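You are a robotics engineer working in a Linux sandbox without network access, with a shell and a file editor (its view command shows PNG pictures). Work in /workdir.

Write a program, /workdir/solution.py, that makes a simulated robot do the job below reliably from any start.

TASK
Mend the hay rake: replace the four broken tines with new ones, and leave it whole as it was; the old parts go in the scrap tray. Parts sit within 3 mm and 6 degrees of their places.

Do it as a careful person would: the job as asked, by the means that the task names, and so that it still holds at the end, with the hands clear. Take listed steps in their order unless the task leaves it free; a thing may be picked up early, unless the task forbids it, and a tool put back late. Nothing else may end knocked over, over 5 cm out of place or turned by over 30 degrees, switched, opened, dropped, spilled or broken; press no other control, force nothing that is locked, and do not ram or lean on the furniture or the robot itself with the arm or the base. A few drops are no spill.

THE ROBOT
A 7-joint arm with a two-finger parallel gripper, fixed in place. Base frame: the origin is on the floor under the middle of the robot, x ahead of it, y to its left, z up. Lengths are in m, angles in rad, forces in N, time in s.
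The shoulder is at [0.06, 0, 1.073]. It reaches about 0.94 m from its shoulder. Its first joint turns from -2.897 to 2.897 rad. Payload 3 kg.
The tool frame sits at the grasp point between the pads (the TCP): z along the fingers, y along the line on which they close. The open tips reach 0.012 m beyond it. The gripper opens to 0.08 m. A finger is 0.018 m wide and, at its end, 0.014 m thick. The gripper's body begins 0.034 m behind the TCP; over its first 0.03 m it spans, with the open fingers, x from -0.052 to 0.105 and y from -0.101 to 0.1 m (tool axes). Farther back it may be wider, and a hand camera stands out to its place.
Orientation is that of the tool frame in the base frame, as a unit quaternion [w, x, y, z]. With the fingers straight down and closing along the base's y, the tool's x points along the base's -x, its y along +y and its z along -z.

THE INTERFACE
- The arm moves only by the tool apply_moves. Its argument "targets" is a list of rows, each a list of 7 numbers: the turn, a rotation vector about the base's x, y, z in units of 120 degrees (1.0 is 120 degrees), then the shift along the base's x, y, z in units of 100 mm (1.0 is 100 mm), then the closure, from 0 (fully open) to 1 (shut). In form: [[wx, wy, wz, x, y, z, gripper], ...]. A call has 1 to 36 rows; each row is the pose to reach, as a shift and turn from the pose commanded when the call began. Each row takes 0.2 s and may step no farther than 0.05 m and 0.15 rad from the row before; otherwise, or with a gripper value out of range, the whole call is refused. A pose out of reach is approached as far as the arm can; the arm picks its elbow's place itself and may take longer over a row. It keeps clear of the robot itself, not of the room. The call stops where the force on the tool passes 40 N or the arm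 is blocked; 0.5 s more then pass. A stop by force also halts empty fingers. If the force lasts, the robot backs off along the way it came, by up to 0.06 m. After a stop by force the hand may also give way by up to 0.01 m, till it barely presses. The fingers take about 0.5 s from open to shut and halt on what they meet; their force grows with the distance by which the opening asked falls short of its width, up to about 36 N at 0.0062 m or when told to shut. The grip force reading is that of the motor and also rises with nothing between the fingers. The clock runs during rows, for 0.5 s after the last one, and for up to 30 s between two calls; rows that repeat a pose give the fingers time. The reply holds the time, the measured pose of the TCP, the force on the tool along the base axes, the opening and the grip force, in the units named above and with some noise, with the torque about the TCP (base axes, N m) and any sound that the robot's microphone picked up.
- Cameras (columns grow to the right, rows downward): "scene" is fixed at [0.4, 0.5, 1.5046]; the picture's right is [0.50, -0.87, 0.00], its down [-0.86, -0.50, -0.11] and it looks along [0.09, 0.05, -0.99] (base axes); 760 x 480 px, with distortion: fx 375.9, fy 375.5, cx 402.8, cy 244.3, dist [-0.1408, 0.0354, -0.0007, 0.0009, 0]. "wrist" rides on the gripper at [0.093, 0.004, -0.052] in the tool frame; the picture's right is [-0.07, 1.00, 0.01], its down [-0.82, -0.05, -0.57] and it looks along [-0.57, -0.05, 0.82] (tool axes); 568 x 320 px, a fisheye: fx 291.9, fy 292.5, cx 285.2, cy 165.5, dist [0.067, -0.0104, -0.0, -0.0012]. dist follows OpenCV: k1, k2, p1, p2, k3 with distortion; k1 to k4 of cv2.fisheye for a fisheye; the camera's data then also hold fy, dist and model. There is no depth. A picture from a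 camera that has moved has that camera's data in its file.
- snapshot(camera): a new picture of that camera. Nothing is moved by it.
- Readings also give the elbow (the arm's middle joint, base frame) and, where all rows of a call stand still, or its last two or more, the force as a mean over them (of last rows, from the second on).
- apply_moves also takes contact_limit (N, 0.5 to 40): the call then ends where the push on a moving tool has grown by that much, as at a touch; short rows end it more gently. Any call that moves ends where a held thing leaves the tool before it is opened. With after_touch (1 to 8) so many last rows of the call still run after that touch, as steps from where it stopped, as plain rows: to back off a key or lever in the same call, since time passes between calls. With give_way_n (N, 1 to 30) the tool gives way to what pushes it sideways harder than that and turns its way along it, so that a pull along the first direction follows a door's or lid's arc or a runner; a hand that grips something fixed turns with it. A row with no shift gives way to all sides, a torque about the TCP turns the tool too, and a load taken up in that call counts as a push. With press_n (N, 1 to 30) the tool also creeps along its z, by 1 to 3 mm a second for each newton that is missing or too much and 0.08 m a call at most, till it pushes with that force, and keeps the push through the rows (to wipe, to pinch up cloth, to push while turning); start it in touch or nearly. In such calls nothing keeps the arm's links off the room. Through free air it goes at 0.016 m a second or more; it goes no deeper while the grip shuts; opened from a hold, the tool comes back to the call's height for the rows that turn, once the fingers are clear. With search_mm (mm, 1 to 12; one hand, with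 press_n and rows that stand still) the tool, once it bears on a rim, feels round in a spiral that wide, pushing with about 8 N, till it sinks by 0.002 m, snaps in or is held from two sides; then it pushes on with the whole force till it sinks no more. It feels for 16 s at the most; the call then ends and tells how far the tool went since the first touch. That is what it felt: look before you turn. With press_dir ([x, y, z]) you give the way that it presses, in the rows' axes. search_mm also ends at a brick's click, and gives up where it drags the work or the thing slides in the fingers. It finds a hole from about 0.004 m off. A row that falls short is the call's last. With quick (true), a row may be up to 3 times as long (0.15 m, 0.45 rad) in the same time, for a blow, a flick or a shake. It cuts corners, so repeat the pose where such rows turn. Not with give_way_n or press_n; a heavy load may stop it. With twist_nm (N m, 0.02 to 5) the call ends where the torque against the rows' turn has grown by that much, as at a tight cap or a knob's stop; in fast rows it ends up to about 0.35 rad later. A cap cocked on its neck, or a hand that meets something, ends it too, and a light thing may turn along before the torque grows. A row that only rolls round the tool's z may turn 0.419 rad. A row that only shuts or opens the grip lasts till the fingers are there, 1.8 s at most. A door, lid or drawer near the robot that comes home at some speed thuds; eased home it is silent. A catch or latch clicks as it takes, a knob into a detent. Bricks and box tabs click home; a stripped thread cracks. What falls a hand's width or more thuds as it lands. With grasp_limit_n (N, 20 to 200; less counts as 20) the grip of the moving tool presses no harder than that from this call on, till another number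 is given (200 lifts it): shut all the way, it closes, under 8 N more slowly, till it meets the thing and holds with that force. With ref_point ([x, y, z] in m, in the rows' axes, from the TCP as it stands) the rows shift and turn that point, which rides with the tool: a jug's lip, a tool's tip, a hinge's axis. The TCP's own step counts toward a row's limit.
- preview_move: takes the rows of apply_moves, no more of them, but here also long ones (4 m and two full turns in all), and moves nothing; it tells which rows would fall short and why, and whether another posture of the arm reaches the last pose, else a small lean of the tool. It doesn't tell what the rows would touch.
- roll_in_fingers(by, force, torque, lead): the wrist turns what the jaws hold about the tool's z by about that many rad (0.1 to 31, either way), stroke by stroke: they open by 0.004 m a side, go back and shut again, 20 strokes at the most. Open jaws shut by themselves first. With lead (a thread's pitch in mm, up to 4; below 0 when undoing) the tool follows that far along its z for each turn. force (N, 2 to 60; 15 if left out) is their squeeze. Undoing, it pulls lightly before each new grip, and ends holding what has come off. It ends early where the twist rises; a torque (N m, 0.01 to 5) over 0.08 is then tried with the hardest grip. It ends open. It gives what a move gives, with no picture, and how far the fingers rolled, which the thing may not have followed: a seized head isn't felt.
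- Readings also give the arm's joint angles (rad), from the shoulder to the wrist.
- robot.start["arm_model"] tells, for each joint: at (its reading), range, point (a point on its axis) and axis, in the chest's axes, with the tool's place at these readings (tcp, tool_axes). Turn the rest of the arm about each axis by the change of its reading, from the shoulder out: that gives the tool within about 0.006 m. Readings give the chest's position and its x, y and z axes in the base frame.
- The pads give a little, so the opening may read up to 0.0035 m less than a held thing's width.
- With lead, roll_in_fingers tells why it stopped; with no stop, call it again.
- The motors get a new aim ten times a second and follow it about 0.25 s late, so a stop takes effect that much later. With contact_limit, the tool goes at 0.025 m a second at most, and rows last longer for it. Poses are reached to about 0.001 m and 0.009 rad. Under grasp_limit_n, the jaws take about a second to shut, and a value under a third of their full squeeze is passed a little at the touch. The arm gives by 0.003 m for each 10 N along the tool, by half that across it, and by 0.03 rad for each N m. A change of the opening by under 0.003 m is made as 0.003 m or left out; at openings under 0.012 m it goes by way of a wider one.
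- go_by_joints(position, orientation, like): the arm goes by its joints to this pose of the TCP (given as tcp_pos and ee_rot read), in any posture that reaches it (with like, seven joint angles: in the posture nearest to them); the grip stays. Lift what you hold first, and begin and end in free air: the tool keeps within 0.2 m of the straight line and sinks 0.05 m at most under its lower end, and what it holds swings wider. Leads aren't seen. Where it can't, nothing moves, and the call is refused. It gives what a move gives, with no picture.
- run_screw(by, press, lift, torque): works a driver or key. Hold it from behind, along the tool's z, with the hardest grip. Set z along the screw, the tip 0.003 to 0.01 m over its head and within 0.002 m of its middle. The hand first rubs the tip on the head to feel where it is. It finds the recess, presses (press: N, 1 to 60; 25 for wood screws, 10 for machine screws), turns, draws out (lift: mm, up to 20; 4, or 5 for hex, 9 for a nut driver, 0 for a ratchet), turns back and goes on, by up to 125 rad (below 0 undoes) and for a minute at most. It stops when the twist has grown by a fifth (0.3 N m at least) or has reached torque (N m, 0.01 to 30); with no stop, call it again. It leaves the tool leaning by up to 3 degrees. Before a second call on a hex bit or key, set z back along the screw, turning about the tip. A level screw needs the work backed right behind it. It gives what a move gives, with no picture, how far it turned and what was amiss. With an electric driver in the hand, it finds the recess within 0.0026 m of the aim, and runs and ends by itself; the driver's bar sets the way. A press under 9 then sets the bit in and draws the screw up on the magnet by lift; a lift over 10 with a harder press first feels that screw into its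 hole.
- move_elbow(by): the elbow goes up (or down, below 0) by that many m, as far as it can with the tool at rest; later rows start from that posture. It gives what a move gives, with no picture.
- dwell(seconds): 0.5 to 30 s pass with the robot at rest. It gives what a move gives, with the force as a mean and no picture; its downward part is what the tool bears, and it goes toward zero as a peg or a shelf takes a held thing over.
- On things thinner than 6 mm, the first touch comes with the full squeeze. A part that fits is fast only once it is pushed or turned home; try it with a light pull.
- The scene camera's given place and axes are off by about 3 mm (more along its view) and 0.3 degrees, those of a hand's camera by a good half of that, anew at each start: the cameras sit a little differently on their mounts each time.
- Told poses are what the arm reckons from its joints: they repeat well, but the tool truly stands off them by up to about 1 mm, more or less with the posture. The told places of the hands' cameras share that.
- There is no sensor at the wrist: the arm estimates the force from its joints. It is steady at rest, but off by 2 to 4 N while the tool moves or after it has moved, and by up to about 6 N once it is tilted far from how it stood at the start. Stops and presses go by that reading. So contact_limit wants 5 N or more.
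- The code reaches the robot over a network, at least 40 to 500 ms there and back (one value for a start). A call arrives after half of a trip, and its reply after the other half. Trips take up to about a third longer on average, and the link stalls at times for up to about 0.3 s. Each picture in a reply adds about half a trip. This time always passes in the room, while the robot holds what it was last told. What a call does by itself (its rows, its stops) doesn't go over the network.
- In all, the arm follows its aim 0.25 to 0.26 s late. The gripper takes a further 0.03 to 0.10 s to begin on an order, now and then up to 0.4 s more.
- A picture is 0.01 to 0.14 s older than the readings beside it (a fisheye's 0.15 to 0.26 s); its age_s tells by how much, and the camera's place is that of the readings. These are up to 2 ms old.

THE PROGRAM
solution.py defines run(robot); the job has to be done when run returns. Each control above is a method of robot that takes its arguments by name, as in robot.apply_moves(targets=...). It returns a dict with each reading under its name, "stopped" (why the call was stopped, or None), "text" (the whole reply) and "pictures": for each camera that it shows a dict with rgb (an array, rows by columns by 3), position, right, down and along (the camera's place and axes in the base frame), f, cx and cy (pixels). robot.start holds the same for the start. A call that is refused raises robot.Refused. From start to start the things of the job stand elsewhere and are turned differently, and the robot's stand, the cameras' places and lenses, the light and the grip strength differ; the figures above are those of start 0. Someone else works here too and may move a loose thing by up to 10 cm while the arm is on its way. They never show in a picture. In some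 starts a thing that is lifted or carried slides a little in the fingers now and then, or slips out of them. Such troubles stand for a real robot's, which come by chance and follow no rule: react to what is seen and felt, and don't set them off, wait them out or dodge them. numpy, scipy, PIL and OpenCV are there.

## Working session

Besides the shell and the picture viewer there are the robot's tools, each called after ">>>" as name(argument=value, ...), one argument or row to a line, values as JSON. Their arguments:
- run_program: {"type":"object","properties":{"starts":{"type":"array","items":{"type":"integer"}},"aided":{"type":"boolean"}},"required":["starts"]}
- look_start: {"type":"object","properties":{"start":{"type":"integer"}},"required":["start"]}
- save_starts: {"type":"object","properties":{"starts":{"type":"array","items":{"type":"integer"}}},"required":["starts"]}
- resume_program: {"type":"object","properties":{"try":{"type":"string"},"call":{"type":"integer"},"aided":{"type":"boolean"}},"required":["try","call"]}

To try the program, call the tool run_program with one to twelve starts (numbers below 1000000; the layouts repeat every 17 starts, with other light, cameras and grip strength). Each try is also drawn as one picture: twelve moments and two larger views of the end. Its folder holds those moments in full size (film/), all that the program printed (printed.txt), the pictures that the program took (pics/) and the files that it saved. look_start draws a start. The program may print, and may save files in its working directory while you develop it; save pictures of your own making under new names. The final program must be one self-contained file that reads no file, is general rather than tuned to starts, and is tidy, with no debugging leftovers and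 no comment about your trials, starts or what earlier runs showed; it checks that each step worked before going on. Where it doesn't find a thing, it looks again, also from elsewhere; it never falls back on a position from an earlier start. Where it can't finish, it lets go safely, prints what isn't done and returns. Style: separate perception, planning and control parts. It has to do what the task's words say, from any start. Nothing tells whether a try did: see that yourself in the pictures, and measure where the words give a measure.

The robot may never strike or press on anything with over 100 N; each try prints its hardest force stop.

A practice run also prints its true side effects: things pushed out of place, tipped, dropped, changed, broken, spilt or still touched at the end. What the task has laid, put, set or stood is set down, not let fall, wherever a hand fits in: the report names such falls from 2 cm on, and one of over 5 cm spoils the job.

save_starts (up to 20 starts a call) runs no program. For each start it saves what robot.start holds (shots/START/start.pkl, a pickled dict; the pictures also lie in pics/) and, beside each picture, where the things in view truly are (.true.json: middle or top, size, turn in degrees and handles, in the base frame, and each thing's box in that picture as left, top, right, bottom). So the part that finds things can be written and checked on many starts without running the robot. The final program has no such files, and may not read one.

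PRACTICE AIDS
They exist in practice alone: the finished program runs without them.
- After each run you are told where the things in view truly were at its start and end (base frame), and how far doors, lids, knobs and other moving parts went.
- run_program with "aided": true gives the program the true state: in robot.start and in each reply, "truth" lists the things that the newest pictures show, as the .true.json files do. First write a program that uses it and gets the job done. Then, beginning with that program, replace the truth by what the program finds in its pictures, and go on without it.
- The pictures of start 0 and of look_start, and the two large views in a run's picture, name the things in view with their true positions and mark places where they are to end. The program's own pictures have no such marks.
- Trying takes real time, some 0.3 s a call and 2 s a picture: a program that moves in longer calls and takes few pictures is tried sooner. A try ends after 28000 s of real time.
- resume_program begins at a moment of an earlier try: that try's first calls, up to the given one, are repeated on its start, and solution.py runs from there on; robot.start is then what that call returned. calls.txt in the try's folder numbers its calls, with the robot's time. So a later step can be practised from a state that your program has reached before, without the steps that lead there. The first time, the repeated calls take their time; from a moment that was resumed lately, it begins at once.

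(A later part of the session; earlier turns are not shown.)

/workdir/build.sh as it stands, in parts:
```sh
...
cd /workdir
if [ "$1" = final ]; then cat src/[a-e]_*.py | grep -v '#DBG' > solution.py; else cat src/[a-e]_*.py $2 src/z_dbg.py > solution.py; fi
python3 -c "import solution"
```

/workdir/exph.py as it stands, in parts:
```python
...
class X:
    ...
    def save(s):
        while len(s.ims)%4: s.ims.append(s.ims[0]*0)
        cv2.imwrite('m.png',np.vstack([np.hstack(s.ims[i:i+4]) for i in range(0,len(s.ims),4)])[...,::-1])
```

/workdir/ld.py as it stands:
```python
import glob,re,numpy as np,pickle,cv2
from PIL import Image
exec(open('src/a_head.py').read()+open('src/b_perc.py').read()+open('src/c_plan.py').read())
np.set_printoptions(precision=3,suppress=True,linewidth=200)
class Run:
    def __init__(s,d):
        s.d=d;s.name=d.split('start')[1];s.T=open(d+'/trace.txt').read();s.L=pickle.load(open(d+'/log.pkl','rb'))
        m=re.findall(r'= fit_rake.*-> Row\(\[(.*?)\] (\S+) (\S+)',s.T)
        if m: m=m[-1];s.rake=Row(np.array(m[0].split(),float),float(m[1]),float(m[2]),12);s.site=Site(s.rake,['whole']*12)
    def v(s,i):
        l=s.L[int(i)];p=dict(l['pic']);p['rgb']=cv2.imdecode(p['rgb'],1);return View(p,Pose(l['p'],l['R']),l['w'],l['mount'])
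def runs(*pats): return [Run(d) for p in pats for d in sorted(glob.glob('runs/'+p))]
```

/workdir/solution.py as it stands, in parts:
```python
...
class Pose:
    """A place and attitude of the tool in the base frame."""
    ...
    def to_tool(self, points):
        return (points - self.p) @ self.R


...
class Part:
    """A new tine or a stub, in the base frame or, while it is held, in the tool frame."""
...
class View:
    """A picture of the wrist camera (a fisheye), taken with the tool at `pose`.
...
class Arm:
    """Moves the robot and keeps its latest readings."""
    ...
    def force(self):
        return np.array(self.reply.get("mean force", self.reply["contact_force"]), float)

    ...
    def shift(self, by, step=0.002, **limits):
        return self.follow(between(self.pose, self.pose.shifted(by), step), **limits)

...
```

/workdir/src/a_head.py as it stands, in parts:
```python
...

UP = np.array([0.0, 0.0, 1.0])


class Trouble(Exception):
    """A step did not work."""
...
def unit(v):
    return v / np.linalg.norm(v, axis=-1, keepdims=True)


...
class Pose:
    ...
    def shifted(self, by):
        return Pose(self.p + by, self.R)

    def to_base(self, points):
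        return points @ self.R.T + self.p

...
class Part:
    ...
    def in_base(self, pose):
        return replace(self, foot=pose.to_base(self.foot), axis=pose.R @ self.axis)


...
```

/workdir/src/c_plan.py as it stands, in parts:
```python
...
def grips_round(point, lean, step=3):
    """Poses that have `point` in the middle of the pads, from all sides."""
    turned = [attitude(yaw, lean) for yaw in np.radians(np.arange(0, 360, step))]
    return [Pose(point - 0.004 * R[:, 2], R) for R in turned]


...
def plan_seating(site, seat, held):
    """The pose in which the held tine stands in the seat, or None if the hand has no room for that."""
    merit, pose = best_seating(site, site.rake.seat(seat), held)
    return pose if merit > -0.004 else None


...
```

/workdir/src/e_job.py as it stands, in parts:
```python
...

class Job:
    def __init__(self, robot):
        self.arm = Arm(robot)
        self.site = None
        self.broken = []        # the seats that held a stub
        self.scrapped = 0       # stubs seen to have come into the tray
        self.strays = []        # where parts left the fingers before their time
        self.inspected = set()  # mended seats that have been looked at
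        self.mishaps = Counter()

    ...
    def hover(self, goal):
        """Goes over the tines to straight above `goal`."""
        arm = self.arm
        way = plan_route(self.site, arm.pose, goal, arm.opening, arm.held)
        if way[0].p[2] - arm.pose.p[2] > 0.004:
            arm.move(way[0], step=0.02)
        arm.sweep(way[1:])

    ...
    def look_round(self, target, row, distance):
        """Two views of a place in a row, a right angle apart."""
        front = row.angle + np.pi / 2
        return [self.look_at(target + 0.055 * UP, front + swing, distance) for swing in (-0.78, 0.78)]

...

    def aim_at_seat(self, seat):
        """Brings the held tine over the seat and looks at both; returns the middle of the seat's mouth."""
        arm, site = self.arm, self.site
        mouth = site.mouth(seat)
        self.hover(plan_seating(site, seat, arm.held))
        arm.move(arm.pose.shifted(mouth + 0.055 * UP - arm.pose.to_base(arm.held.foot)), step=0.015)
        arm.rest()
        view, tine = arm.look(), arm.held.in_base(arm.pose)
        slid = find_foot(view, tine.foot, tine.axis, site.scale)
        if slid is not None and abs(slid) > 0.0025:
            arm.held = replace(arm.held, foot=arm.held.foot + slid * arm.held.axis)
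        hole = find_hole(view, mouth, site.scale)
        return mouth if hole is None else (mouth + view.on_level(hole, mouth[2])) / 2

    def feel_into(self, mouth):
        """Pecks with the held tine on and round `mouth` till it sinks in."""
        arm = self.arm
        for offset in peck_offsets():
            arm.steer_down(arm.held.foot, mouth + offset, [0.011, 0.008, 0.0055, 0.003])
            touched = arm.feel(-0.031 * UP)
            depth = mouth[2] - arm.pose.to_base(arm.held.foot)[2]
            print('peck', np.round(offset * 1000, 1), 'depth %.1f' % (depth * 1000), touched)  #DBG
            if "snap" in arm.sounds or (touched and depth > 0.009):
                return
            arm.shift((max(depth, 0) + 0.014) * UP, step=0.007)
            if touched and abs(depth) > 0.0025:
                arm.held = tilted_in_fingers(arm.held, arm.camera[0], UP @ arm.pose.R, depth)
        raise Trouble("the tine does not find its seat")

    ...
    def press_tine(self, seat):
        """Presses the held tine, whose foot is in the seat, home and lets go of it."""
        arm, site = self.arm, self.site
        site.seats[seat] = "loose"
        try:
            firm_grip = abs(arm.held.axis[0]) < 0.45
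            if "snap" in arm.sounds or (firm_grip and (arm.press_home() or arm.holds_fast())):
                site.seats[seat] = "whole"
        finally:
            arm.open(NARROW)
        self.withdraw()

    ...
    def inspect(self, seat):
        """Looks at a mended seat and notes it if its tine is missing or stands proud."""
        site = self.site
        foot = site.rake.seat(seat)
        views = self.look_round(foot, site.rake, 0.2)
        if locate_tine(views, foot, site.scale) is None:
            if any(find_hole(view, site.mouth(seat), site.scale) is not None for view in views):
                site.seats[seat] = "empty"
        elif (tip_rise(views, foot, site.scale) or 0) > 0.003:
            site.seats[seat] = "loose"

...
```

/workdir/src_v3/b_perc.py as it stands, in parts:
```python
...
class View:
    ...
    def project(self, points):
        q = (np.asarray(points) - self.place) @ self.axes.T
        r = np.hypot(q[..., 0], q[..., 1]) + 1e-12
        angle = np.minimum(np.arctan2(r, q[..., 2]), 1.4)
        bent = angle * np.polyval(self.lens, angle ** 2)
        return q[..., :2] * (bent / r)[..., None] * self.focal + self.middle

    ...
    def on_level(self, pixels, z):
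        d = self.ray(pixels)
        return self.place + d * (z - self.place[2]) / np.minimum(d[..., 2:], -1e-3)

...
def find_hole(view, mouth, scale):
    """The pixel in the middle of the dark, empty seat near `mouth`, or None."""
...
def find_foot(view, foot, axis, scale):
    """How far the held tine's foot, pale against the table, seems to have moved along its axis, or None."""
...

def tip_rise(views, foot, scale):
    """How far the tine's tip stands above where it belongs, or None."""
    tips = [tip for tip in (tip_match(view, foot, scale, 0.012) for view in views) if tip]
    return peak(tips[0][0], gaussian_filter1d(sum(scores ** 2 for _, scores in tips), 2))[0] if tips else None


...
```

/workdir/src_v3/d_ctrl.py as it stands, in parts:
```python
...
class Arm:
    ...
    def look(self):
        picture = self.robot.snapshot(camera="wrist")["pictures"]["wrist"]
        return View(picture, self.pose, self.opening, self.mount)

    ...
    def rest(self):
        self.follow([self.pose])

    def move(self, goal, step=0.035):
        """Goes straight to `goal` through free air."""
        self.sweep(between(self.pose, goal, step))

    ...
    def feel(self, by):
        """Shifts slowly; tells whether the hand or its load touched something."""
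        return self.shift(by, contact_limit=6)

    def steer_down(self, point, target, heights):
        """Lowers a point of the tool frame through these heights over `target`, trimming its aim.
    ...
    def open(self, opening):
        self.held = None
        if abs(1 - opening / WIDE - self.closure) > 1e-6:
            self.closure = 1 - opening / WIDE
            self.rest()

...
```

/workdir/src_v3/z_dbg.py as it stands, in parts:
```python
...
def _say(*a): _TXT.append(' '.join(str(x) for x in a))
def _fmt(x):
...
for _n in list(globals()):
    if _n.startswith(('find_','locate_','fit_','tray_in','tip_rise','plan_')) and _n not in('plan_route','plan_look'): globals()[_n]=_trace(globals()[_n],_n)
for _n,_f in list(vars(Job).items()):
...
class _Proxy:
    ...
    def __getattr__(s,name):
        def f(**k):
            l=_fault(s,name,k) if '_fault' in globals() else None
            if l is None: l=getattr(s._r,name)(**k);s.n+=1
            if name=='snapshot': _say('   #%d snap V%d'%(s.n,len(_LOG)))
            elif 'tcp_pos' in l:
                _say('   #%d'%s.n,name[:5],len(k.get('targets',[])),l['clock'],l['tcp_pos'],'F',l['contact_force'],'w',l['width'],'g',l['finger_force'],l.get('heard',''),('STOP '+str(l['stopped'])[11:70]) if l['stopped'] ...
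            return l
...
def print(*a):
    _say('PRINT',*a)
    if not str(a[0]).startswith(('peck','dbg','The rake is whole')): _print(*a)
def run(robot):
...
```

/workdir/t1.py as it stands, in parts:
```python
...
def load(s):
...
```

View /workdir/v/a.png

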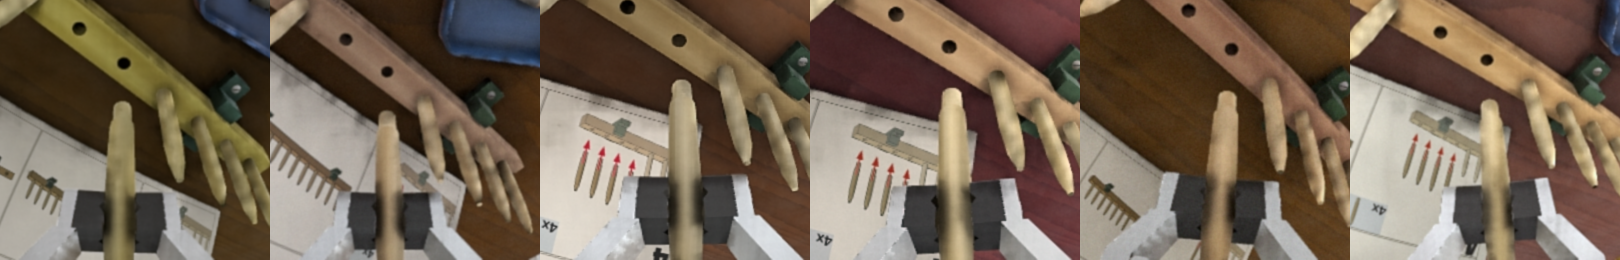

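```bash
cd /workdir && cat > ed.py <<'E'
def sub(f,a,b):
    s=open(f).read();assert s.count(a)==1,(f,a,s.count(a));open(f,'w').write(s.replace(a,b))
def between(f,a,b,new):
    s=open(f).read();i=s.index(a);j=s.index(b,i);open(f,'w').write(s[:i]+new+s[j:])
P='src/c_plan.py';J='src/e_job.py';C='src/d_ctrl.py';H='src/a_head.py';B='src/b_perc.py';Z='src/z_dbg.py'
E
python3 - <<'E'
from ed import *
sub(J,'''            if touched and abs(depth) > 0.0025:
                arm.held = tilted_in_fingers(arm.held, arm.camera[0], UP @ arm.pose.R, depth)
''','')
between(J,'    def aim_at_seat','    def feel_into','''    def hold_over(self, seat):
        arm, site = self.arm, self.site
        pose = plan_seating(site, seat, arm.held)
        if pose is None:
            raise Trouble("the hand has no room to set the tine")
        self.hover(pose)
        arm.move(arm.pose.shifted(site.mouth(seat) + 0.055 * UP - arm.pose.to_base(arm.held.foot)), step=0.015)
        arm.rest()
        return arm.look()

    def aim_at_seat(self, seat):
        """Brings the held tine over the seat and looks at both; returns the middle of the seat's mouth."""
        arm, site = self.arm, self.site
        mouth, view = site.mouth(seat), self.hold_over(seat)
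        tine = arm.held.in_base(arm.pose)
        slid = find_foot(view, tine.foot, tine.axis, site.scale)
        if slid is not None and abs(slid) > 0.0025:
            # A tilt in the fingers looks like a slide; a touch beside the seat tells them apart.
            arm.held = replace(arm.held, foot=arm.held.foot + slid * arm.held.axis)
            arm.steer_down(arm.held.foot, mouth + 0.006 * arm.pose.R[:, 1], [0.04, 0.03])
            if arm.feel(-0.055 * UP):
                arm.held = refit_held(arm.held, arm.pose, arm.camera[0], site.bar_top)
            view = self.hold_over(seat)
        hole = find_hole(view, mouth, site.scale)
        return mouth if hole is None else (mouth + view.on_level(hole, mouth[2])) / 2

''')
sub(B,'def tip_rise(','''def refit_held(held, pose, eye, level):
    """The held tine, tilted about the pads till its foot, as seen from `eye` (tool frame), is on the level."""
    sight = held.foot - eye
    foot = held.foot + (1, 0, 1) * sight * (level - pose.to_base(held.foot)[2]) / (pose.R @ sight)[2]
    pivot = held.foot + (PAD - held.foot) @ held.axis * held.axis
    return replace(held, foot=foot, axis=unit(pivot - foot))


def tip_rise(''')
sub(H,'UP = np.array([0.0, 0.0, 1.0])\n','UP = np.array([0.0, 0.0, 1.0])\nPAD = np.array([0.0, 0.0, 0.004])           # the middle of the pads in the tool frame\n')
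s=open(P).read().replace('0.004 * R[:, 2]','R @ PAD');open(P,'w').write(s)
sub(J,'class Job:\n','PATIENCE = 4    # setbacks after which a seat, or the tidying up, is given up\n\n\nclass Job:\n')
sub(J,'''        views = self.look_round(foot, site.rake, 0.2)
''','''        views = self.look_round(foot, site.rake, 0.2)
        self.inspected.add(seat)
''')
sub(J,'''        site.seats[seat] = "loose"
        try:''','''        site.seats[seat] = "loose"
        self.inspected.discard(seat)
        try:''')
sub(Z,"'tip_rise','plan_')) and _n not in('plan_route','plan_look')","'tip_rise','plan_','refit')) and _n not in('plan_route','plan_look','plan_raising_grip','plan_seating')")
sub(Z,"l.get('heard',''),","'q',np.round(l['joint angles'],1)[[0,2,4]],l.get('heard',''),(l['text'][l['text'].index('elbow'):] if 'short' in l['text'] else ''),")
sub(Z,"('peck','dbg',","('peck','dbg','Setback',")
E
cat > f_slide.py <<'E'

# practice only: spoils the belief of how a new tine sits in the fingers
_ts=Job.take_spare;_K=[(0.008,0),(0,7),(-0.007,0),(0.003,-7)]
def _ts2(self,seat):
    _ts(self,seat)
    if _K and self.arm.held:
        s,t=_K.pop(0);h=self.arm.held;Q=Rotation.from_rotvec([0,np.radians(t),0]).as_matrix()
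        _say('TRUE held',_fmt(h))
        self.arm.held=replace(h,foot=PAD+Q@(h.foot+s*h.axis-PAD),axis=Q@h.axis)
Job.take_spare=_ts2
E
./build.sh x f_slide.py
```

```text
(no output)
```

>>> run_program(
  starts=[209,210],
)

```text
start 209: the program ran to its end; ended at 2861 s after 2133 calls; force stops 0; side effects: none; picture: runs/019_start209/film.png
truly, at the start (base frame, m): tine middle [0.328, 0.79, 0.808], turned -43.0 degrees; tine middle [0.508, 0.395, 0.795], turned 150.0 degrees; tine middle [0.385, 0.737, 0.808], turned -43.0 degrees; tine middle [0.414, 0.711, 0.808], turned -43.0 degrees; tine middle [0.543, 0.372, 0.795], turned 71.0 degrees; tine middle [0.578, 0.349, 0.795], turned 96.0 degrees; tine middle [0.5, 0.631, 0.808], turned -43.0 degrees; tine middle [0.528, 0.605, 0.808], turned -43.0 degrees; tine middle [0.557, 0.578, 0.808], turned -43.0 degrees; tine middle [0.613, 0.326, 0.795], turned 13.0 degrees; tine middle [0.614, 0.525, 0.808], turned -43.0 degrees; tine middle [0.643, 0.499, 0.808], turned -43.0 degrees; broken tine middle [0.357, 0.764, 0.789], turned -43.0 degrees; broken tine middle [0.443, 0.684, 0.789], turned -43.0 degrees; broken tine middle [0.471, 0.658, 0.789], turned -43.0 degrees; broken tine middle [0.586, 0.552, 0.789], turned -43.0 degrees
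truly, at the end (base frame, m): tine middle [0.328, 0.79, 0.808], turned -43.0 degrees; tine middle [0.418, 0.592, 0.744], turned 152.0 degrees; tine middle [0.385, 0.737, 0.808], turned -43.0 degrees; tine middle [0.414, 0.711, 0.808], turned -43.0 degrees; tine middle [0.443, 0.684, 0.808], turned 143.0 degrees; tine middle [0.357, 0.764, 0.808], turned -137.0 degrees; tine middle [0.5, 0.631, 0.808], turned -43.0 degrees; tine middle [0.528, 0.605, 0.808], turned -43.0 degrees; tine middle [0.557, 0.578, 0.808], turned -43.0 degrees; tine middle [0.338, 0.748, 0.777], turned -4.0 degrees; tine middle [0.614, 0.525, 0.808], turned -43.0 degrees; tine middle [0.643, 0.499, 0.808], turned -43.0 degrees; broken tine middle [0.296, 0.677, 0.748], turned 162.0 degrees; broken tine middle [0.269, 0.705, 0.748], turned 162.0 degrees; broken tine middle [0.315, 0.641, 0.748], turned 133.0 degrees; broken tine middle [0.306, 0.651, 0.748], turned 133.0 degrees
Not done: seat 6 is empty; seat 10 is empty.
pecks 211 snaps 2 troubles ["Trouble('the hand has no room to set the tine')", "Trouble('the tine does not find its seat')"]

start 210: the program ran to its end; ended at 1726 s after 1220 calls; force stops 0; side effects: none; picture: runs/019_start210/film.png
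truly, at the start (base frame, m): tine middle [0.418, 0.745, 0.808], turned -59.0 degrees; tine middle [0.497, 0.257, 0.794], turned -121.0 degrees; tine middle [0.461, 0.674, 0.808], turned -59.0 degrees; tine middle [0.482, 0.638, 0.808], turned -59.0 degrees; tine middle [0.521, 0.219, 0.794], turned 124.0 degrees; tine middle [0.545, 0.182, 0.794], turned -74.0 degrees; tine middle [0.545, 0.53, 0.808], turned -59.0 degrees; tine middle [0.566, 0.495, 0.808], turned -59.0 degrees; tine middle [0.587, 0.459, 0.808], turned -59.0 degrees; tine middle [0.569, 0.144, 0.794], turned 100.0 degrees; tine middle [0.63, 0.387, 0.808], turned -59.0 degrees; tine middle [0.651, 0.351, 0.808], turned -59.0 degrees; broken tine middle [0.44, 0.709, 0.788], turned -59.0 degrees; broken tine middle [0.503, 0.602, 0.788], turned -59.0 degrees; broken tine middle [0.524, 0.566, 0.788], turned -59.0 degrees; broken tine middle [0.609, 0.423, 0.788], turned -59.0 degrees
truly, at the end (base frame, m): tine middle [0.418, 0.745, 0.808], turned -59.0 degrees; tine middle [0.497, 0.257, 0.794], turned -121.0 degrees; tine middle [0.461, 0.674, 0.808], turned -59.0 degrees; tine middle [0.482, 0.638, 0.808], turned -59.0 degrees; tine middle [0.521, 0.219, 0.794], turned 123.0 degrees; tine middle [0.545, 0.181, 0.794], turned -74.0 degrees; tine middle [0.545, 0.53, 0.808], turned -59.0 degrees; tine middle [0.566, 0.495, 0.808], turned -59.0 degrees; tine middle [0.587, 0.459, 0.808], turned -59.0 degrees; tine middle [0.437, 0.705, 0.779], turned 166.0 degrees; tine middle [0.63, 0.387, 0.808], turned -59.0 degrees; tine middle [0.651, 0.351, 0.808], turned -59.0 degrees; broken tine middle [0.434, 0.518, 0.744], turned 150.0 degrees; broken tine middle [0.503, 0.602, 0.788], turned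 -59.0 degrees; broken tine middle [0.524, 0.566, 0.788], turned -59.0 degrees; broken tine middle [0.609, 0.423, 0.788], turned -59.0 degrees
Not done: seat 2 has a tine that is not pressed home; seat 5 still holds its stub; seat 6 still holds its stub; seat 10 still holds its stub; only 1 old parts were seen in the tray.
pecks 25 snaps 0 troubles []
```

```bash
cd /workdir && for d in 209 210; do echo == $d; grep -E "TRUE|find_foot|refit|peck|^!!|>> (press|set_as|pick|inspect|take_stock)" runs/019_start$d/trace.txt | cut -c1-260 | awk '/peck/{n++; if(n>2) next} !/peck/{if(n>2)print "  ..."n" pecks";n=0} {print}' | head -32; done
```

```text
== 209
TRUE held Part(True [0.0223 0.     0.0729] [-0.3085 -0.     -0.9512] 0.0980)
  = find_foot V19 [0.357  0.7642 0.8302] [ 0.0027 -0.0024  1.    ] 0.9748 -> -0.0072 (0.0s)
  = refit_held Part(True [0.0221 0.     0.0721] [-0.3085  0.     -0.9512] 0.0980) Pose([0.3522 0.7608 0.8532] yaw 112 tilt 18) [ 0.083  -0.0036 -0.0502] 0.7758 -> Part(True [0.0208 0.     0.0746] [-0.2833  0.     -0.959 ] 0.0980) (0.0s)
PRINT peck [0. 0. 0.] depth 0.5 True
PRINT peck [1.3 0.  0. ] depth 0.4 True
  ...27 pecks
>> press_tine  1
>> press_again  1
>> inspect  1
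TRUE held Part(True [ 0.0216 -0.      0.0727] [-0.3065  0.     -0.9519] 0.0980)
  = find_foot V28 [0.3571 0.7634 0.83  ] [-0.0019 -0.0049  1.    ] 0.9748 -> None (0.0s)
PRINT peck [0. 0. 0.] depth -0.6 True
PRINT peck [1.3 0.  0. ] depth -0.5 True
  ...35 pecks
>> press_tine  1
TRUE held Part(True [ 0.0075 -0.      0.0716] [-0.1036  0.     -0.9946] 0.0980)
  = find_foot V38 [0.4431 0.6854 0.8314] [-0.0075 -0.0049  1.    ] 0.9748 -> 0.0070 (0.0s)
  = refit_held Part(True [0.0075 0.     0.0716] [-0.1036  0.     -0.9946] 0.0980) Pose([0.4367 0.6846 0.8492] yaw 84 tilt 6) [ 0.083  -0.0036 -0.0502] 0.7758 -> Part(True [0.0065 0.     0.0731] [-0.0881  0.     -0.9961] 0.0980) (0.0s)
PRINT peck [0. 0. 0.] depth 15.5 True
>> press_tine  4
TRUE held Part(True [ 0.0001 -0.      0.0697] [-0.0029  0.     -1.    ] 0.0980)
  = find_foot V43 [0.4712 0.658  0.8309] [0.0034 0.0015 1.    ] 0.9748 -> None (0.0s)
PRINT peck [0. 0. 0.] depth -3.4 True
PRINT peck [1.3 0.  0. ] depth -3.4 True
  ...37 pecks
!! feel_into Trouble('the tine does not find its seat')
!! seat_tine Trouble('the tine does not find its seat')
  = find_foot V44 [0.4723 0.6582 0.831 ] [-0.0051 -0.0039  1.    ] 0.9748 -> None (0.0s)
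PRINT peck [0. 0. 0.] depth -2.8 True
PRINT peck [1.3 0.  0. ] depth -2.5 True
  ...37 pecks
!! feel_into Trouble('the tine does not find its seat')
== 210
TRUE held Part(True [ 0.0162 -0.      0.0788] [-0.2104  0.     -0.9776] 0.1042)
  = find_foot V18 [0.4382 0.7097 0.8282] [-0.      0.0006  1.    ] 1.0372 -> -0.0070 (0.0s)
  = refit_held Part(True [0.016  0.     0.0779] [-0.2104  0.     -0.9776] 0.1042) Pose([0.4341 0.7074 0.8549] yaw 94 tilt 12) [ 0.0896  0.0037 -0.0539] 0.7731 -> Part(True [0.0145 0.     0.0805] [-0.1852  0.     -0.9827] 0.1042) (0.0s)
PRINT peck [0. 0. 0.] depth 0.4 True
PRINT peck [1.3 0.  0. ] depth 0.5 True
  ...25 pecks
>> press_tine  1
>> press_again  1
>> inspect  1
>> press_again  1
>> inspect  1
>> press_again  1
>> inspect  1
>> press_again  1
>> inspect  1
>> press_again  1
>> inspect  1
>> press_again  1
>> inspect  1
>> press_again  1
>> inspect  1
>> press_again  1
>> inspect  1
>> press_again  1
>> inspect  1
>> press_again  1
>> inspect  1
>> press_again  1
>> inspect  1
>> press_again  1
>> inspect  1
>> press_again  1
```

```bash
cd /workdir && T=runs/019_start210/trace.txt; n=$(grep -n "find_foot" $T | head -1 | cut -d: -f1); sed -n "$n,$((n+32))p" $T | cut -c1-150; echo ...; grep -B1 "PRINT peck" $T | grep -v '^--' | sed 's/ w 0.*//; s/PRINT peck//' | paste - - | cut -c18-150; n=$(grep -n ">> press_tine" $T | head -1 | cut -d: -f1); sed -n "$n,$((n+12))p" $T | cut -c1-120
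```

```text
  = find_foot V18 [0.4382 0.7097 0.8282] [-0.      0.0006  1.    ] 1.0372 -> -0.0070 (0.0s)
   #89 apply 3 137.0 [0.433, 0.7076, 0.8929] F [1.1, 0.4, 0.5] w 0.0111 g 39.2 q [ 1.4 -0.5  0.7]   
   #90 apply 3 138.1 [0.4331, 0.7077, 0.882] F [1.7, -0.5, 0.1] w 0.0111 g 39.0 q [ 1.4 -0.5  0.7]   
   #91 apply 28 142.1 [0.4341, 0.7073, 0.8549] F [2.5, 0.6, 2.0] w 0.0111 g 39.3 q [ 1.4 -0.5  0.7]   STOP row 17: the force on the tool changed by as
   #92 dwell 0 143.2 [0.4341, 0.7074, 0.8549] F [2.8, 0.6, 1.5] w 0.0111 g 38.7 q [ 1.4 -0.5  0.7]   
  = refit_held Part(True [0.016  0.     0.0779] [-0.2104  0.     -0.9776] 0.1042) Pose([0.4341 0.7074 0.8549] yaw 94 tilt 12) [ 0.0896  0.0037 -0.0539
>> hold_over  1
   #93 apply 6 144.9 [0.4344, 0.707, 0.9689] F [2.5, 0.7, 0.5] w 0.0111 g 38.8 q [ 1.4 -0.5  0.6]   
   #94 apply 3 146.1 [0.4384, 0.7091, 0.97] F [1.0, 1.2, 1.2] w 0.0111 g 38.7 q [ 1.4 -0.6  0.6]   
   #95 apply 5 147.6 [0.439, 0.7081, 0.9104] F [1.4, 0.4, 2.0] w 0.0111 g 39.2 q [ 1.4 -0.6  0.6]   
   #96 apply 1 148.4 [0.4389, 0.708, 0.9099] F [1.4, 0.2, 1.7] w 0.0111 g 39.3 q [ 1.4 -0.6  0.6]   
   #97 snap V19
  = find_hole V19 [0.4392 0.7089 0.7731] 1.0372 -> [260.9886  79.104 ] (0.0s)
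  hole-lattice [-0.33 -0.48  0.06]
>> feel_into  [0.4394 0.7091 0.7731]
   #98 apply 11 151.2 [0.439, 0.7087, 0.8658] F [2.3, -0.7, 0.8] w 0.0111 g 39.1 q [ 1.4 -0.6  0.7]   
   #99 apply 1 152.0 [0.4388, 0.7077, 0.8623] F [0.8, -0.1, 1.3] w 0.0111 g 38.5 q [ 1.4 -0.6  0.7]   
   #100 apply 1 152.7 [0.439, 0.7079, 0.8613] F [1.3, 0.5, 0.9] w 0.0111 g 39.6 q [ 1.4 -0.6  0.7]   
   #101 apply 1 153.5 [0.4396, 0.7087, 0.8583] F [0.1, 0.0, 1.9] w 0.0111 g 39.0 q [ 1.4 -0.6  0.7]   
   #102 apply 16 155.1 [0.44, 0.7087, 0.8546] F [0.9, -0.3, 1.5] w 0.0111 g 39.3 q [ 1.4 -0.6  0.7]   STOP row 5: the force on the tool changed by as 
   #103 dwell 0 156.1 [0.4394, 0.7081, 0.8545] F [0.9, -0.3, 0.8] w 0.0111 g 39.3 q [ 1.4 -0.6  0.7]   
PRINT peck [0. 0. 0.] depth 0.4 True
   #104 apply 3 157.3 [0.44, 0.7087, 0.8694] F [2.3, 2.3, -2.1] w 0.0111 g 38.8 q [ 1.4 -0.6  0.6]   
   #105 apply 1 158.1 [0.4395, 0.7083, 0.8647] F [2.2, 1.2, -0.8] w 0.0111 g 38.6 q [ 1.4 -0.6  0.6]   
   #106 apply 1 158.8 [0.4408, 0.7077, 0.8638] F [2.5, 1.4, -0.9] w 0.0111 g 39.1 q [ 1.4 -0.6  0.6]   
   #107 apply 1 159.6 [0.4406, 0.7079, 0.8601] F [1.2, 0.6, -1.0] w 0.0111 g 39.2 q [ 1.4 -0.5  0.6]   
   #108 apply 1 160.3 [0.4396, 0.708, 0.8578] F [2.8, 0.3, -0.8] w 0.0111 g 38.6 q [ 1.4 -0.5  0.6]   
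   #109 apply 16 162.0 [0.4403, 0.7081, 0.8544] F [1.5, 0.7, -0.2] w 0.0111 g 39.2 q [ 1.4 -0.5  0.6]   STOP row 5: the force on the tool changed by a
   #110 dwell 0 163.0 [0.4404, 0.7081, 0.8544] F [1.4, 0.6, -0.3] w 0.0111 g 39.1 q [ 1.4 -0.5  0.6]   
PRINT peck [1.3 0.  0. ] depth 0.5 True
   #111 apply 3 164.2 [0.4403, 0.7083, 0.869] F [0.4, -1.1, 0.7] w 0.0111 g 39.3 q [ 1.4 -0.5  0.6]   
   #112 apply 1 164.9 [0.4392, 0.7094, 0.8653] F [1.7, -0.5, 1.1] w 0.0111 g 39.2 q [ 1.4 -0.5  0.6]   
   #113 apply 1 165.7 [0.4401, 0.7092, 0.8632] F [1.3, -0.2, 1.5] w 0.0111 g 39.3 q [ 1.4 -0.5  0.6]   
...
56.1 [0.4394, 0.7081, 0.8545] F [0.9, -0.3, 0.8]	 [0. 0. 0.] depth 0.4 True
63.0 [0.4404, 0.7081, 0.8544] F [1.4, 0.6, -0.3]	 [1.3 0.  0. ] depth 0.5 True
69.9 [0.4396, 0.7091, 0.8543] F [3.1, 0.7, 1.4]	 [0.7 1.1 0. ] depth 0.6 True
76.9 [0.438, 0.7095, 0.8544] F [0.8, 1.2, -0.5]	 [-0.6  1.1  0. ] depth 0.5 True
83.8 [0.4375, 0.7079, 0.8544] F [0.9, 0.7, 0.0]	 [-1.3  0.   0. ] depth 0.5 True
90.7 [0.4384, 0.7076, 0.8541] F [1.6, 0.5, 0.3]	 [-0.7 -1.1  0. ] depth 0.8 True
97.6 [0.4398, 0.7074, 0.8543] F [1.7, -0.9, 0.3]	 [ 0.7 -1.1  0. ] depth 0.6 True
04.4 [0.4419, 0.7083, 0.8542] F [1.2, 1.7, 0.5]	 [2.6 0.  0. ] depth 0.7 True
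11.3 [0.4414, 0.7095, 0.8542] F [1.6, 0.5, 1.3]	 [2.3 1.3 0. ] depth 0.7 True
18.2 [0.44, 0.7113, 0.8539] F [2.9, -0.8, 1.6]	 [1.3 2.3 0. ] depth 1.0 True
25.2 [0.439, 0.71, 0.8537] F [0.8, 1.4, 1.2]	 [0.  2.6 0. ] depth 1.2 True
32.1 [0.4386, 0.7108, 0.8536] F [2.3, -0.3, 1.3]	 [-1.3  2.3  0. ] depth 1.3 True
39.1 [0.4368, 0.7092, 0.8536] F [1.5, -1.3, 0.0]	 [-2.3  1.3  0. ] depth 1.3 True
46.1 [0.4365, 0.7088, 0.8531] F [1.6, 0.2, 1.3]	 [-2.6  0.   0. ] depth 1.8 True
53.1 [0.4364, 0.7069, 0.853] F [0.6, -1.3, -1.4]	 [-2.3 -1.3  0. ] depth 1.9 True
60.1 [0.4375, 0.706, 0.8528] F [2.7, -0.1, 0.7]	 [-1.3 -2.3  0. ] depth 2.1 True
67.2 [0.439, 0.7051, 0.8527] F [2.0, 0.7, 1.3]	 [-0.  -2.6  0. ] depth 2.2 True
74.5 [0.4406, 0.7059, 0.8522] F [1.3, 0.8, -0.6]	 [ 1.3 -2.3  0. ] depth 2.7 True
81.4 [0.4411, 0.7064, 0.852] F [-0.3, -0.7, 0.9]	 [ 2.3 -1.3  0. ] depth 2.9 True
88.6 [0.4428, 0.7073, 0.8516] F [0.5, -0.2, -0.4]	 [3.9 0.  0. ] depth 3.3 True
95.7 [0.4428, 0.7089, 0.8513] F [1.1, -0.5, -0.7]	 [3.7 1.3 0. ] depth 3.6 True
03.0 [0.4427, 0.7109, 0.851] F [-0.3, 2.0, 0.9]	 [3.  2.5 0. ] depth 3.9 True
10.1 [0.4416, 0.7119, 0.8507] F [1.1, 0.2, 1.2]	 [2.  3.4 0. ] depth 4.2 True
17.7 [0.4392, 0.7122, 0.8492] F [-0.7, -0.5, -1.1]	 [0.7 3.8 0. ] depth 5.7 True
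25.6 [0.4384, 0.7114, 0.842] F [1.1, -0.5, 2.7]	 [-0.7  3.8  0. ] depth 12.9 True
>> press_tine  1
   #272 apply 4 327.0 [0.4384, 0.7116, 0.8419] F [0.8, -0.5, 5.9] w 0.0111 g 39.0 q [ 1.3 -0.3  0.4]   
   #273 apply 4 328.3 [0.4386, 0.7127, 0.8413] F [1.2, 0.4, 8.4] w 0.0111 g 39.1 q [ 1.3 -0.3  0.4]   
   #274 apply 4 329.7 [0.4388, 0.7128, 0.8412] F [0.3, 1.2, 9.9] w 0.0111 g 39.3 q [ 1.3 -0.3  0.4]   
   #275 apply 4 331.0 [0.4388, 0.7136, 0.8409] F [2.0, 3.0, 12.3] w 0.0111 g 38.9 q [ 1.3 -0.3  0.4]   
   #276 apply 4 332.4 [0.439, 0.7146, 0.8401] F [1.1, 3.6, 12.9] w 0.0111 g 39.0 q [ 1.3 -0.3  0.4]   
   #277 apply 4 333.7 [0.4395, 0.7159, 0.8395] F [1.5, 5.0, 15.4] w 0.0111 g 39.1 q [ 1.3 -0.3  0.4]   
   #278 apply 3 334.9 [0.4398, 0.7164, 0.8392] F [1.4, 5.6, 15.3] w 0.0111 g 39.1 q [ 1.3 -0.3  0.4]   
   #279 apply 3 336.0 [0.4399, 0.7175, 0.8382] F [1.7, 6.4, 15.2] w 0.0111 g 39.2 q [ 1.3 -0.3  0.4]   
   #280 apply 3 337.2 [0.4404, 0.7186, 0.8375] F [2.8, 8.2, 15.8] w 0.0111 g 38.5 q [ 1.3 -0.3  0.4]   
   #281 apply 3 338.3 [0.4405, 0.7192, 0.837] F [3.1, 8.1, 16.6] w 0.0111 g 38.6 q [ 1.3 -0.3  0.4]   
   #282 apply 3 339.5 [0.4405, 0.7203, 0.8362] F [2.5, 9.7, 17.5] w 0.0111 g 38.8 q [ 1.2 -0.3  0.4]   
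   #283 apply 3 340.6 [0.4411, 0.7217, 0.8348] F [2.4, 10.0, 17.4] w 0.0111 g 39.2 q [ 1.2 -0.3  0.4]   
```

```bash
cd /workdir && cat src/[a-e]_*.py > solution.py && cat >> solution.py <<'E'

def run(robot):
    robot.start['pictures']=robot.snapshot(camera='wrist')['pictures']
    r=robot.dwell(seconds=0.5); robot.start.update({k:v for k,v in r.items() if k!='pictures'})
    arm=Arm(robot);arm.closure=1.0
    arm.held=Part(True,np.array([0.0162,0,0.0788]),np.array([-0.2104,0,-0.9776]),0.1042)
    mouth=np.array([0.4394,0.7091,0.7731]);sc=1.0372
    R0=arm.pose.R
    def look(tag):
        arm.move(Pose(mouth+0.055*UP-R0@arm.held.foot,R0),step=0.015);arm.rest()
        s=robot.snapshot(camera='wrist');v=View(s['pictures']['wrist'],arm.pose,arm.opening,arm.mount);t=arm.held.in_base(arm.pose)
        T=s['truth'];T=T['things'] if isinstance(T,dict) else T
        m=min((np.array(x['middle']) for x in T if 'middle' in x),key=lambda m:np.linalg.norm(m-arm.pose.p))
        f=find_foot(v,t.foot,t.axis,sc)
        print(tag,'slid',f and round(f*1000,1),'mid',np.round(arm.pose.to_tool(m)*1000,1))
    look('0')
    tgt=mouth+0.007*R0[:,1]
    for style in 'CCBBAA':
      d=[]
      for k in range(2):
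        arm.steer_down(arm.held.foot,tgt,[0.011,0.008,0.0055,0.003])
        if style=='A': arm.feel(-0.031*UP)
        if style=='B': arm.shift(-0.015*UP,step=0.0005,contact_limit=5)
        if style=='C': arm.shift(-0.006*UP,step=0.001)
        d.append((round(float(mouth[2]-arm.pose.to_base(arm.held.foot)[2])*1000,1),float(arm.force[2])))
        arm.shift(0.014*UP,step=0.007)
      look(style+str(d))
E
python3 -c "import solution"
```

```text
(no output)
```

>>> resume_program(
  try="019_start210",
  call=87,
  aided=true,
)

```text
start 210: the program crashed; ended at 138 s after 5 calls; force stops 0; side effects: hr tine10 is still touched; picture: runs/020_start210/film.png
truly, at the start (base frame, m): tine middle [0.418, 0.745, 0.808], turned -59.0 degrees; tine middle [0.497, 0.257, 0.794], turned -121.0 degrees; tine middle [0.461, 0.674, 0.808], turned -59.0 degrees; tine middle [0.482, 0.638, 0.808], turned -59.0 degrees; tine middle [0.521, 0.219, 0.794], turned 124.0 degrees; tine middle [0.545, 0.182, 0.794], turned -74.0 degrees; tine middle [0.545, 0.53, 0.808], turned -59.0 degrees; tine middle [0.566, 0.495, 0.808], turned -59.0 degrees; tine middle [0.587, 0.459, 0.808], turned -59.0 degrees; tine middle [0.569, 0.144, 0.794], turned 100.0 degrees; tine middle [0.63, 0.387, 0.808], turned -59.0 degrees; tine middle [0.651, 0.351, 0.808], turned -59.0 degrees; broken tine middle [0.44, 0.709, 0.788], turned -59.0 degrees; broken tine middle [0.503, 0.602, 0.788], turned -59.0 degrees; broken tine middle [0.524, 0.566, 0.788], turned -59.0 degrees; broken tine middle [0.609, 0.423, 0.788], turned -59.0 degrees
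truly, at the end (base frame, m): tine middle [0.418, 0.745, 0.808], turned -59.0 degrees; tine middle [0.497, 0.257, 0.794], turned -121.0 degrees; tine middle [0.461, 0.674, 0.808], turned -59.0 degrees; tine middle [0.482, 0.638, 0.808], turned -59.0 degrees; tine middle [0.521, 0.219, 0.794], turned 123.0 degrees; tine middle [0.545, 0.181, 0.794], turned -74.0 degrees; tine middle [0.545, 0.53, 0.808], turned -59.0 degrees; tine middle [0.566, 0.495, 0.808], turned -59.0 degrees; tine middle [0.587, 0.459, 0.808], turned -59.0 degrees; tine middle [0.44, 0.71, 0.879], turned -151.0 degrees; tine middle [0.63, 0.387, 0.808], turned -59.0 degrees; tine middle [0.651, 0.351, 0.808], turned -59.0 degrees; broken tine middle [0.434, 0.518, 0.744], turned 150.0 degrees; broken tine middle [0.503, 0.602, 0.788], turned -59.0 degrees; broken tine middle [0.524, 0.566, 0.788], turned -59.0 degrees; broken tine middle [0.609, 0.423, 0.788], turned -59.0 degrees
Traceback (most recent call last):
  File "solution.py", line 1572, in run
    look('0')
    ~~~~^^^^^
  File "solution.py", line 1569, in look
    m=min((np.array(x['middle']) for x in T if 'middle' in x),key=lambda m:np.linalg.norm(m-arm.pose.p))
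ValueError: min() iterable argument is empty
```

```bash
cd /workdir && python3 - <<'E'
import json,glob
d=json.load(open(sorted(glob.glob('/workdir/shots/1/pics/*scene*.true.json'))[0]));print(list(d),d['things'][0])
k=[k for k in d['things'][0] if 'mid' in k or 'pos' in k or 'cent' in k or k=='at'][0]
s=open('solution.py').read().replace("x['middle']) for x in T if 'middle' in x)","x['%s']) for x in T if '%s' in x)"%(k,k)).replace("key=lambda m:np.linalg.norm(m-arm.pose.p))","default=arm.pose.p,key=lambda m:np.linalg.norm(m-arm.pose.p))");open('solution.py','w').write(s);print(k)
E
```

```text
['time_s', 'things'] {'name': 'tine', 'centre': [0.215, 0.76, 0.819], 'size': [0.012, 0.012, 0.099], 'yaw': -45.0, 'tilt': 0, 'foot_top_z': [0.769, 0.868], 'box': [414, 255, 417, 278]}
centre
```

>>> resume_program(
  try="019_start210",
  call=87,
  aided=true,
)

```text
start 210: the program ran to its end; ended at 247 s after 103 calls; force stops 0; side effects: hr tine10 is still touched; picture: runs/021_start210/film.png
truly, at the start (base frame, m): tine middle [0.418, 0.745, 0.808], turned -59.0 degrees; tine middle [0.497, 0.257, 0.794], turned -121.0 degrees; tine middle [0.461, 0.674, 0.808], turned -59.0 degrees; tine middle [0.482, 0.638, 0.808], turned -59.0 degrees; tine middle [0.521, 0.219, 0.794], turned 124.0 degrees; tine middle [0.545, 0.182, 0.794], turned -74.0 degrees; tine middle [0.545, 0.53, 0.808], turned -59.0 degrees; tine middle [0.566, 0.495, 0.808], turned -59.0 degrees; tine middle [0.587, 0.459, 0.808], turned -59.0 degrees; tine middle [0.569, 0.144, 0.794], turned 100.0 degrees; tine middle [0.63, 0.387, 0.808], turned -59.0 degrees; tine middle [0.651, 0.351, 0.808], turned -59.0 degrees; broken tine middle [0.44, 0.709, 0.788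], turned -59.0 degrees; broken tine middle [0.503, 0.602, 0.788], turned -59.0 degrees; broken tine middle [0.524, 0.566, 0.788], turned -59.0 degrees; broken tine middle [0.609, 0.423, 0.788], turned -59.0 degrees
truly, at the end (base frame, m): tine middle [0.418, 0.745, 0.808], turned -59.0 degrees; tine middle [0.497, 0.257, 0.794], turned -121.0 degrees; tine middle [0.461, 0.674, 0.808], turned -59.0 degrees; tine middle [0.482, 0.638, 0.808], turned -59.0 degrees; tine middle [0.521, 0.219, 0.794], turned 123.0 degrees; tine middle [0.545, 0.181, 0.794], turned -74.0 degrees; tine middle [0.545, 0.53, 0.808], turned -59.0 degrees; tine middle [0.566, 0.495, 0.808], turned -59.0 degrees; tine middle [0.587, 0.459, 0.808], turned -59.0 degrees; tine middle [0.44, 0.708, 0.881], turned -151.0 degrees; tine middle [0.63, 0.387, 0.808], turned -59.0 degrees; tine middle [0.651, 0.351, 0.808], turned -59.0 degrees; broken tine middle [0.434, 0.518, 0.744], turned 150.0 degrees; broken tine middle [0.503, 0.602, 0.788], turned -59.0 degrees; broken tine middle [0.524, 0.566, 0.788], turned -59.0 degrees; broken tine middle [0.609, 0.423, 0.788], turned -59.0 degrees
0 slid 1.0 mid [ 4.8 -0.6 29. ]
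C[(-1.1, 7.9), (-1.2, 7.5)] slid 0.5 mid [ 4.9  0.1 28.5]
C[(-1.1, 8.3), (-1.1, 8.6)] slid -0.6 mid [ 5.3 -0.4 28.3]
B[(-1.1, -0.52), (-1.1, -0.16)] slid -0.2 mid [ 4.7  0.1 28.1]
B[(-1.2, 0.95), (-1.2, 0.29)] slid -0.9 mid [ 5.5  0.2 28.7]
A[(-1.1, 0.39), (-1.0, -0.3)] slid -2.5 mid [ 6.2 -0.2 28. ]
A[(-1.0, 1.14), (-0.9, 0.58)] slid -3.7 mid [ 6.7 -0.5 27.6]
```

```bash
cd /workdir && cat > t_ff.py <<'E'
from ld import *
import sys
ims=[]
r=runs(sys.argv[1])[0]
for m in re.findall(r'= find_foot V(\d+) \[(.*?)\] \[(.*?)\] (\S+) -> (\S+)',r.T):
    if m[0] not in sys.argv[2:]: continue
    v=r.v(m[0]);foot=np.array(m[1].split(),float);ax=unit(np.array(m[2].split(),float))
    im=cv2.resize(np.clip(v.rgb,0,255).astype(np.uint8),None,fx=2,fy=2)
    for s in (-.03,0,.03): cv2.circle(im,tuple(int(x) for x in 2*v.project(foot+s*ax)),3,(255,0,0),-1)
    ims.append(im[60:560,380:760])
Image.fromarray(np.hstack(ims)).save('v/a.png')
E
python3 t_ff.py 019_start209 19 28 43 44
```

```text
(no output)
```

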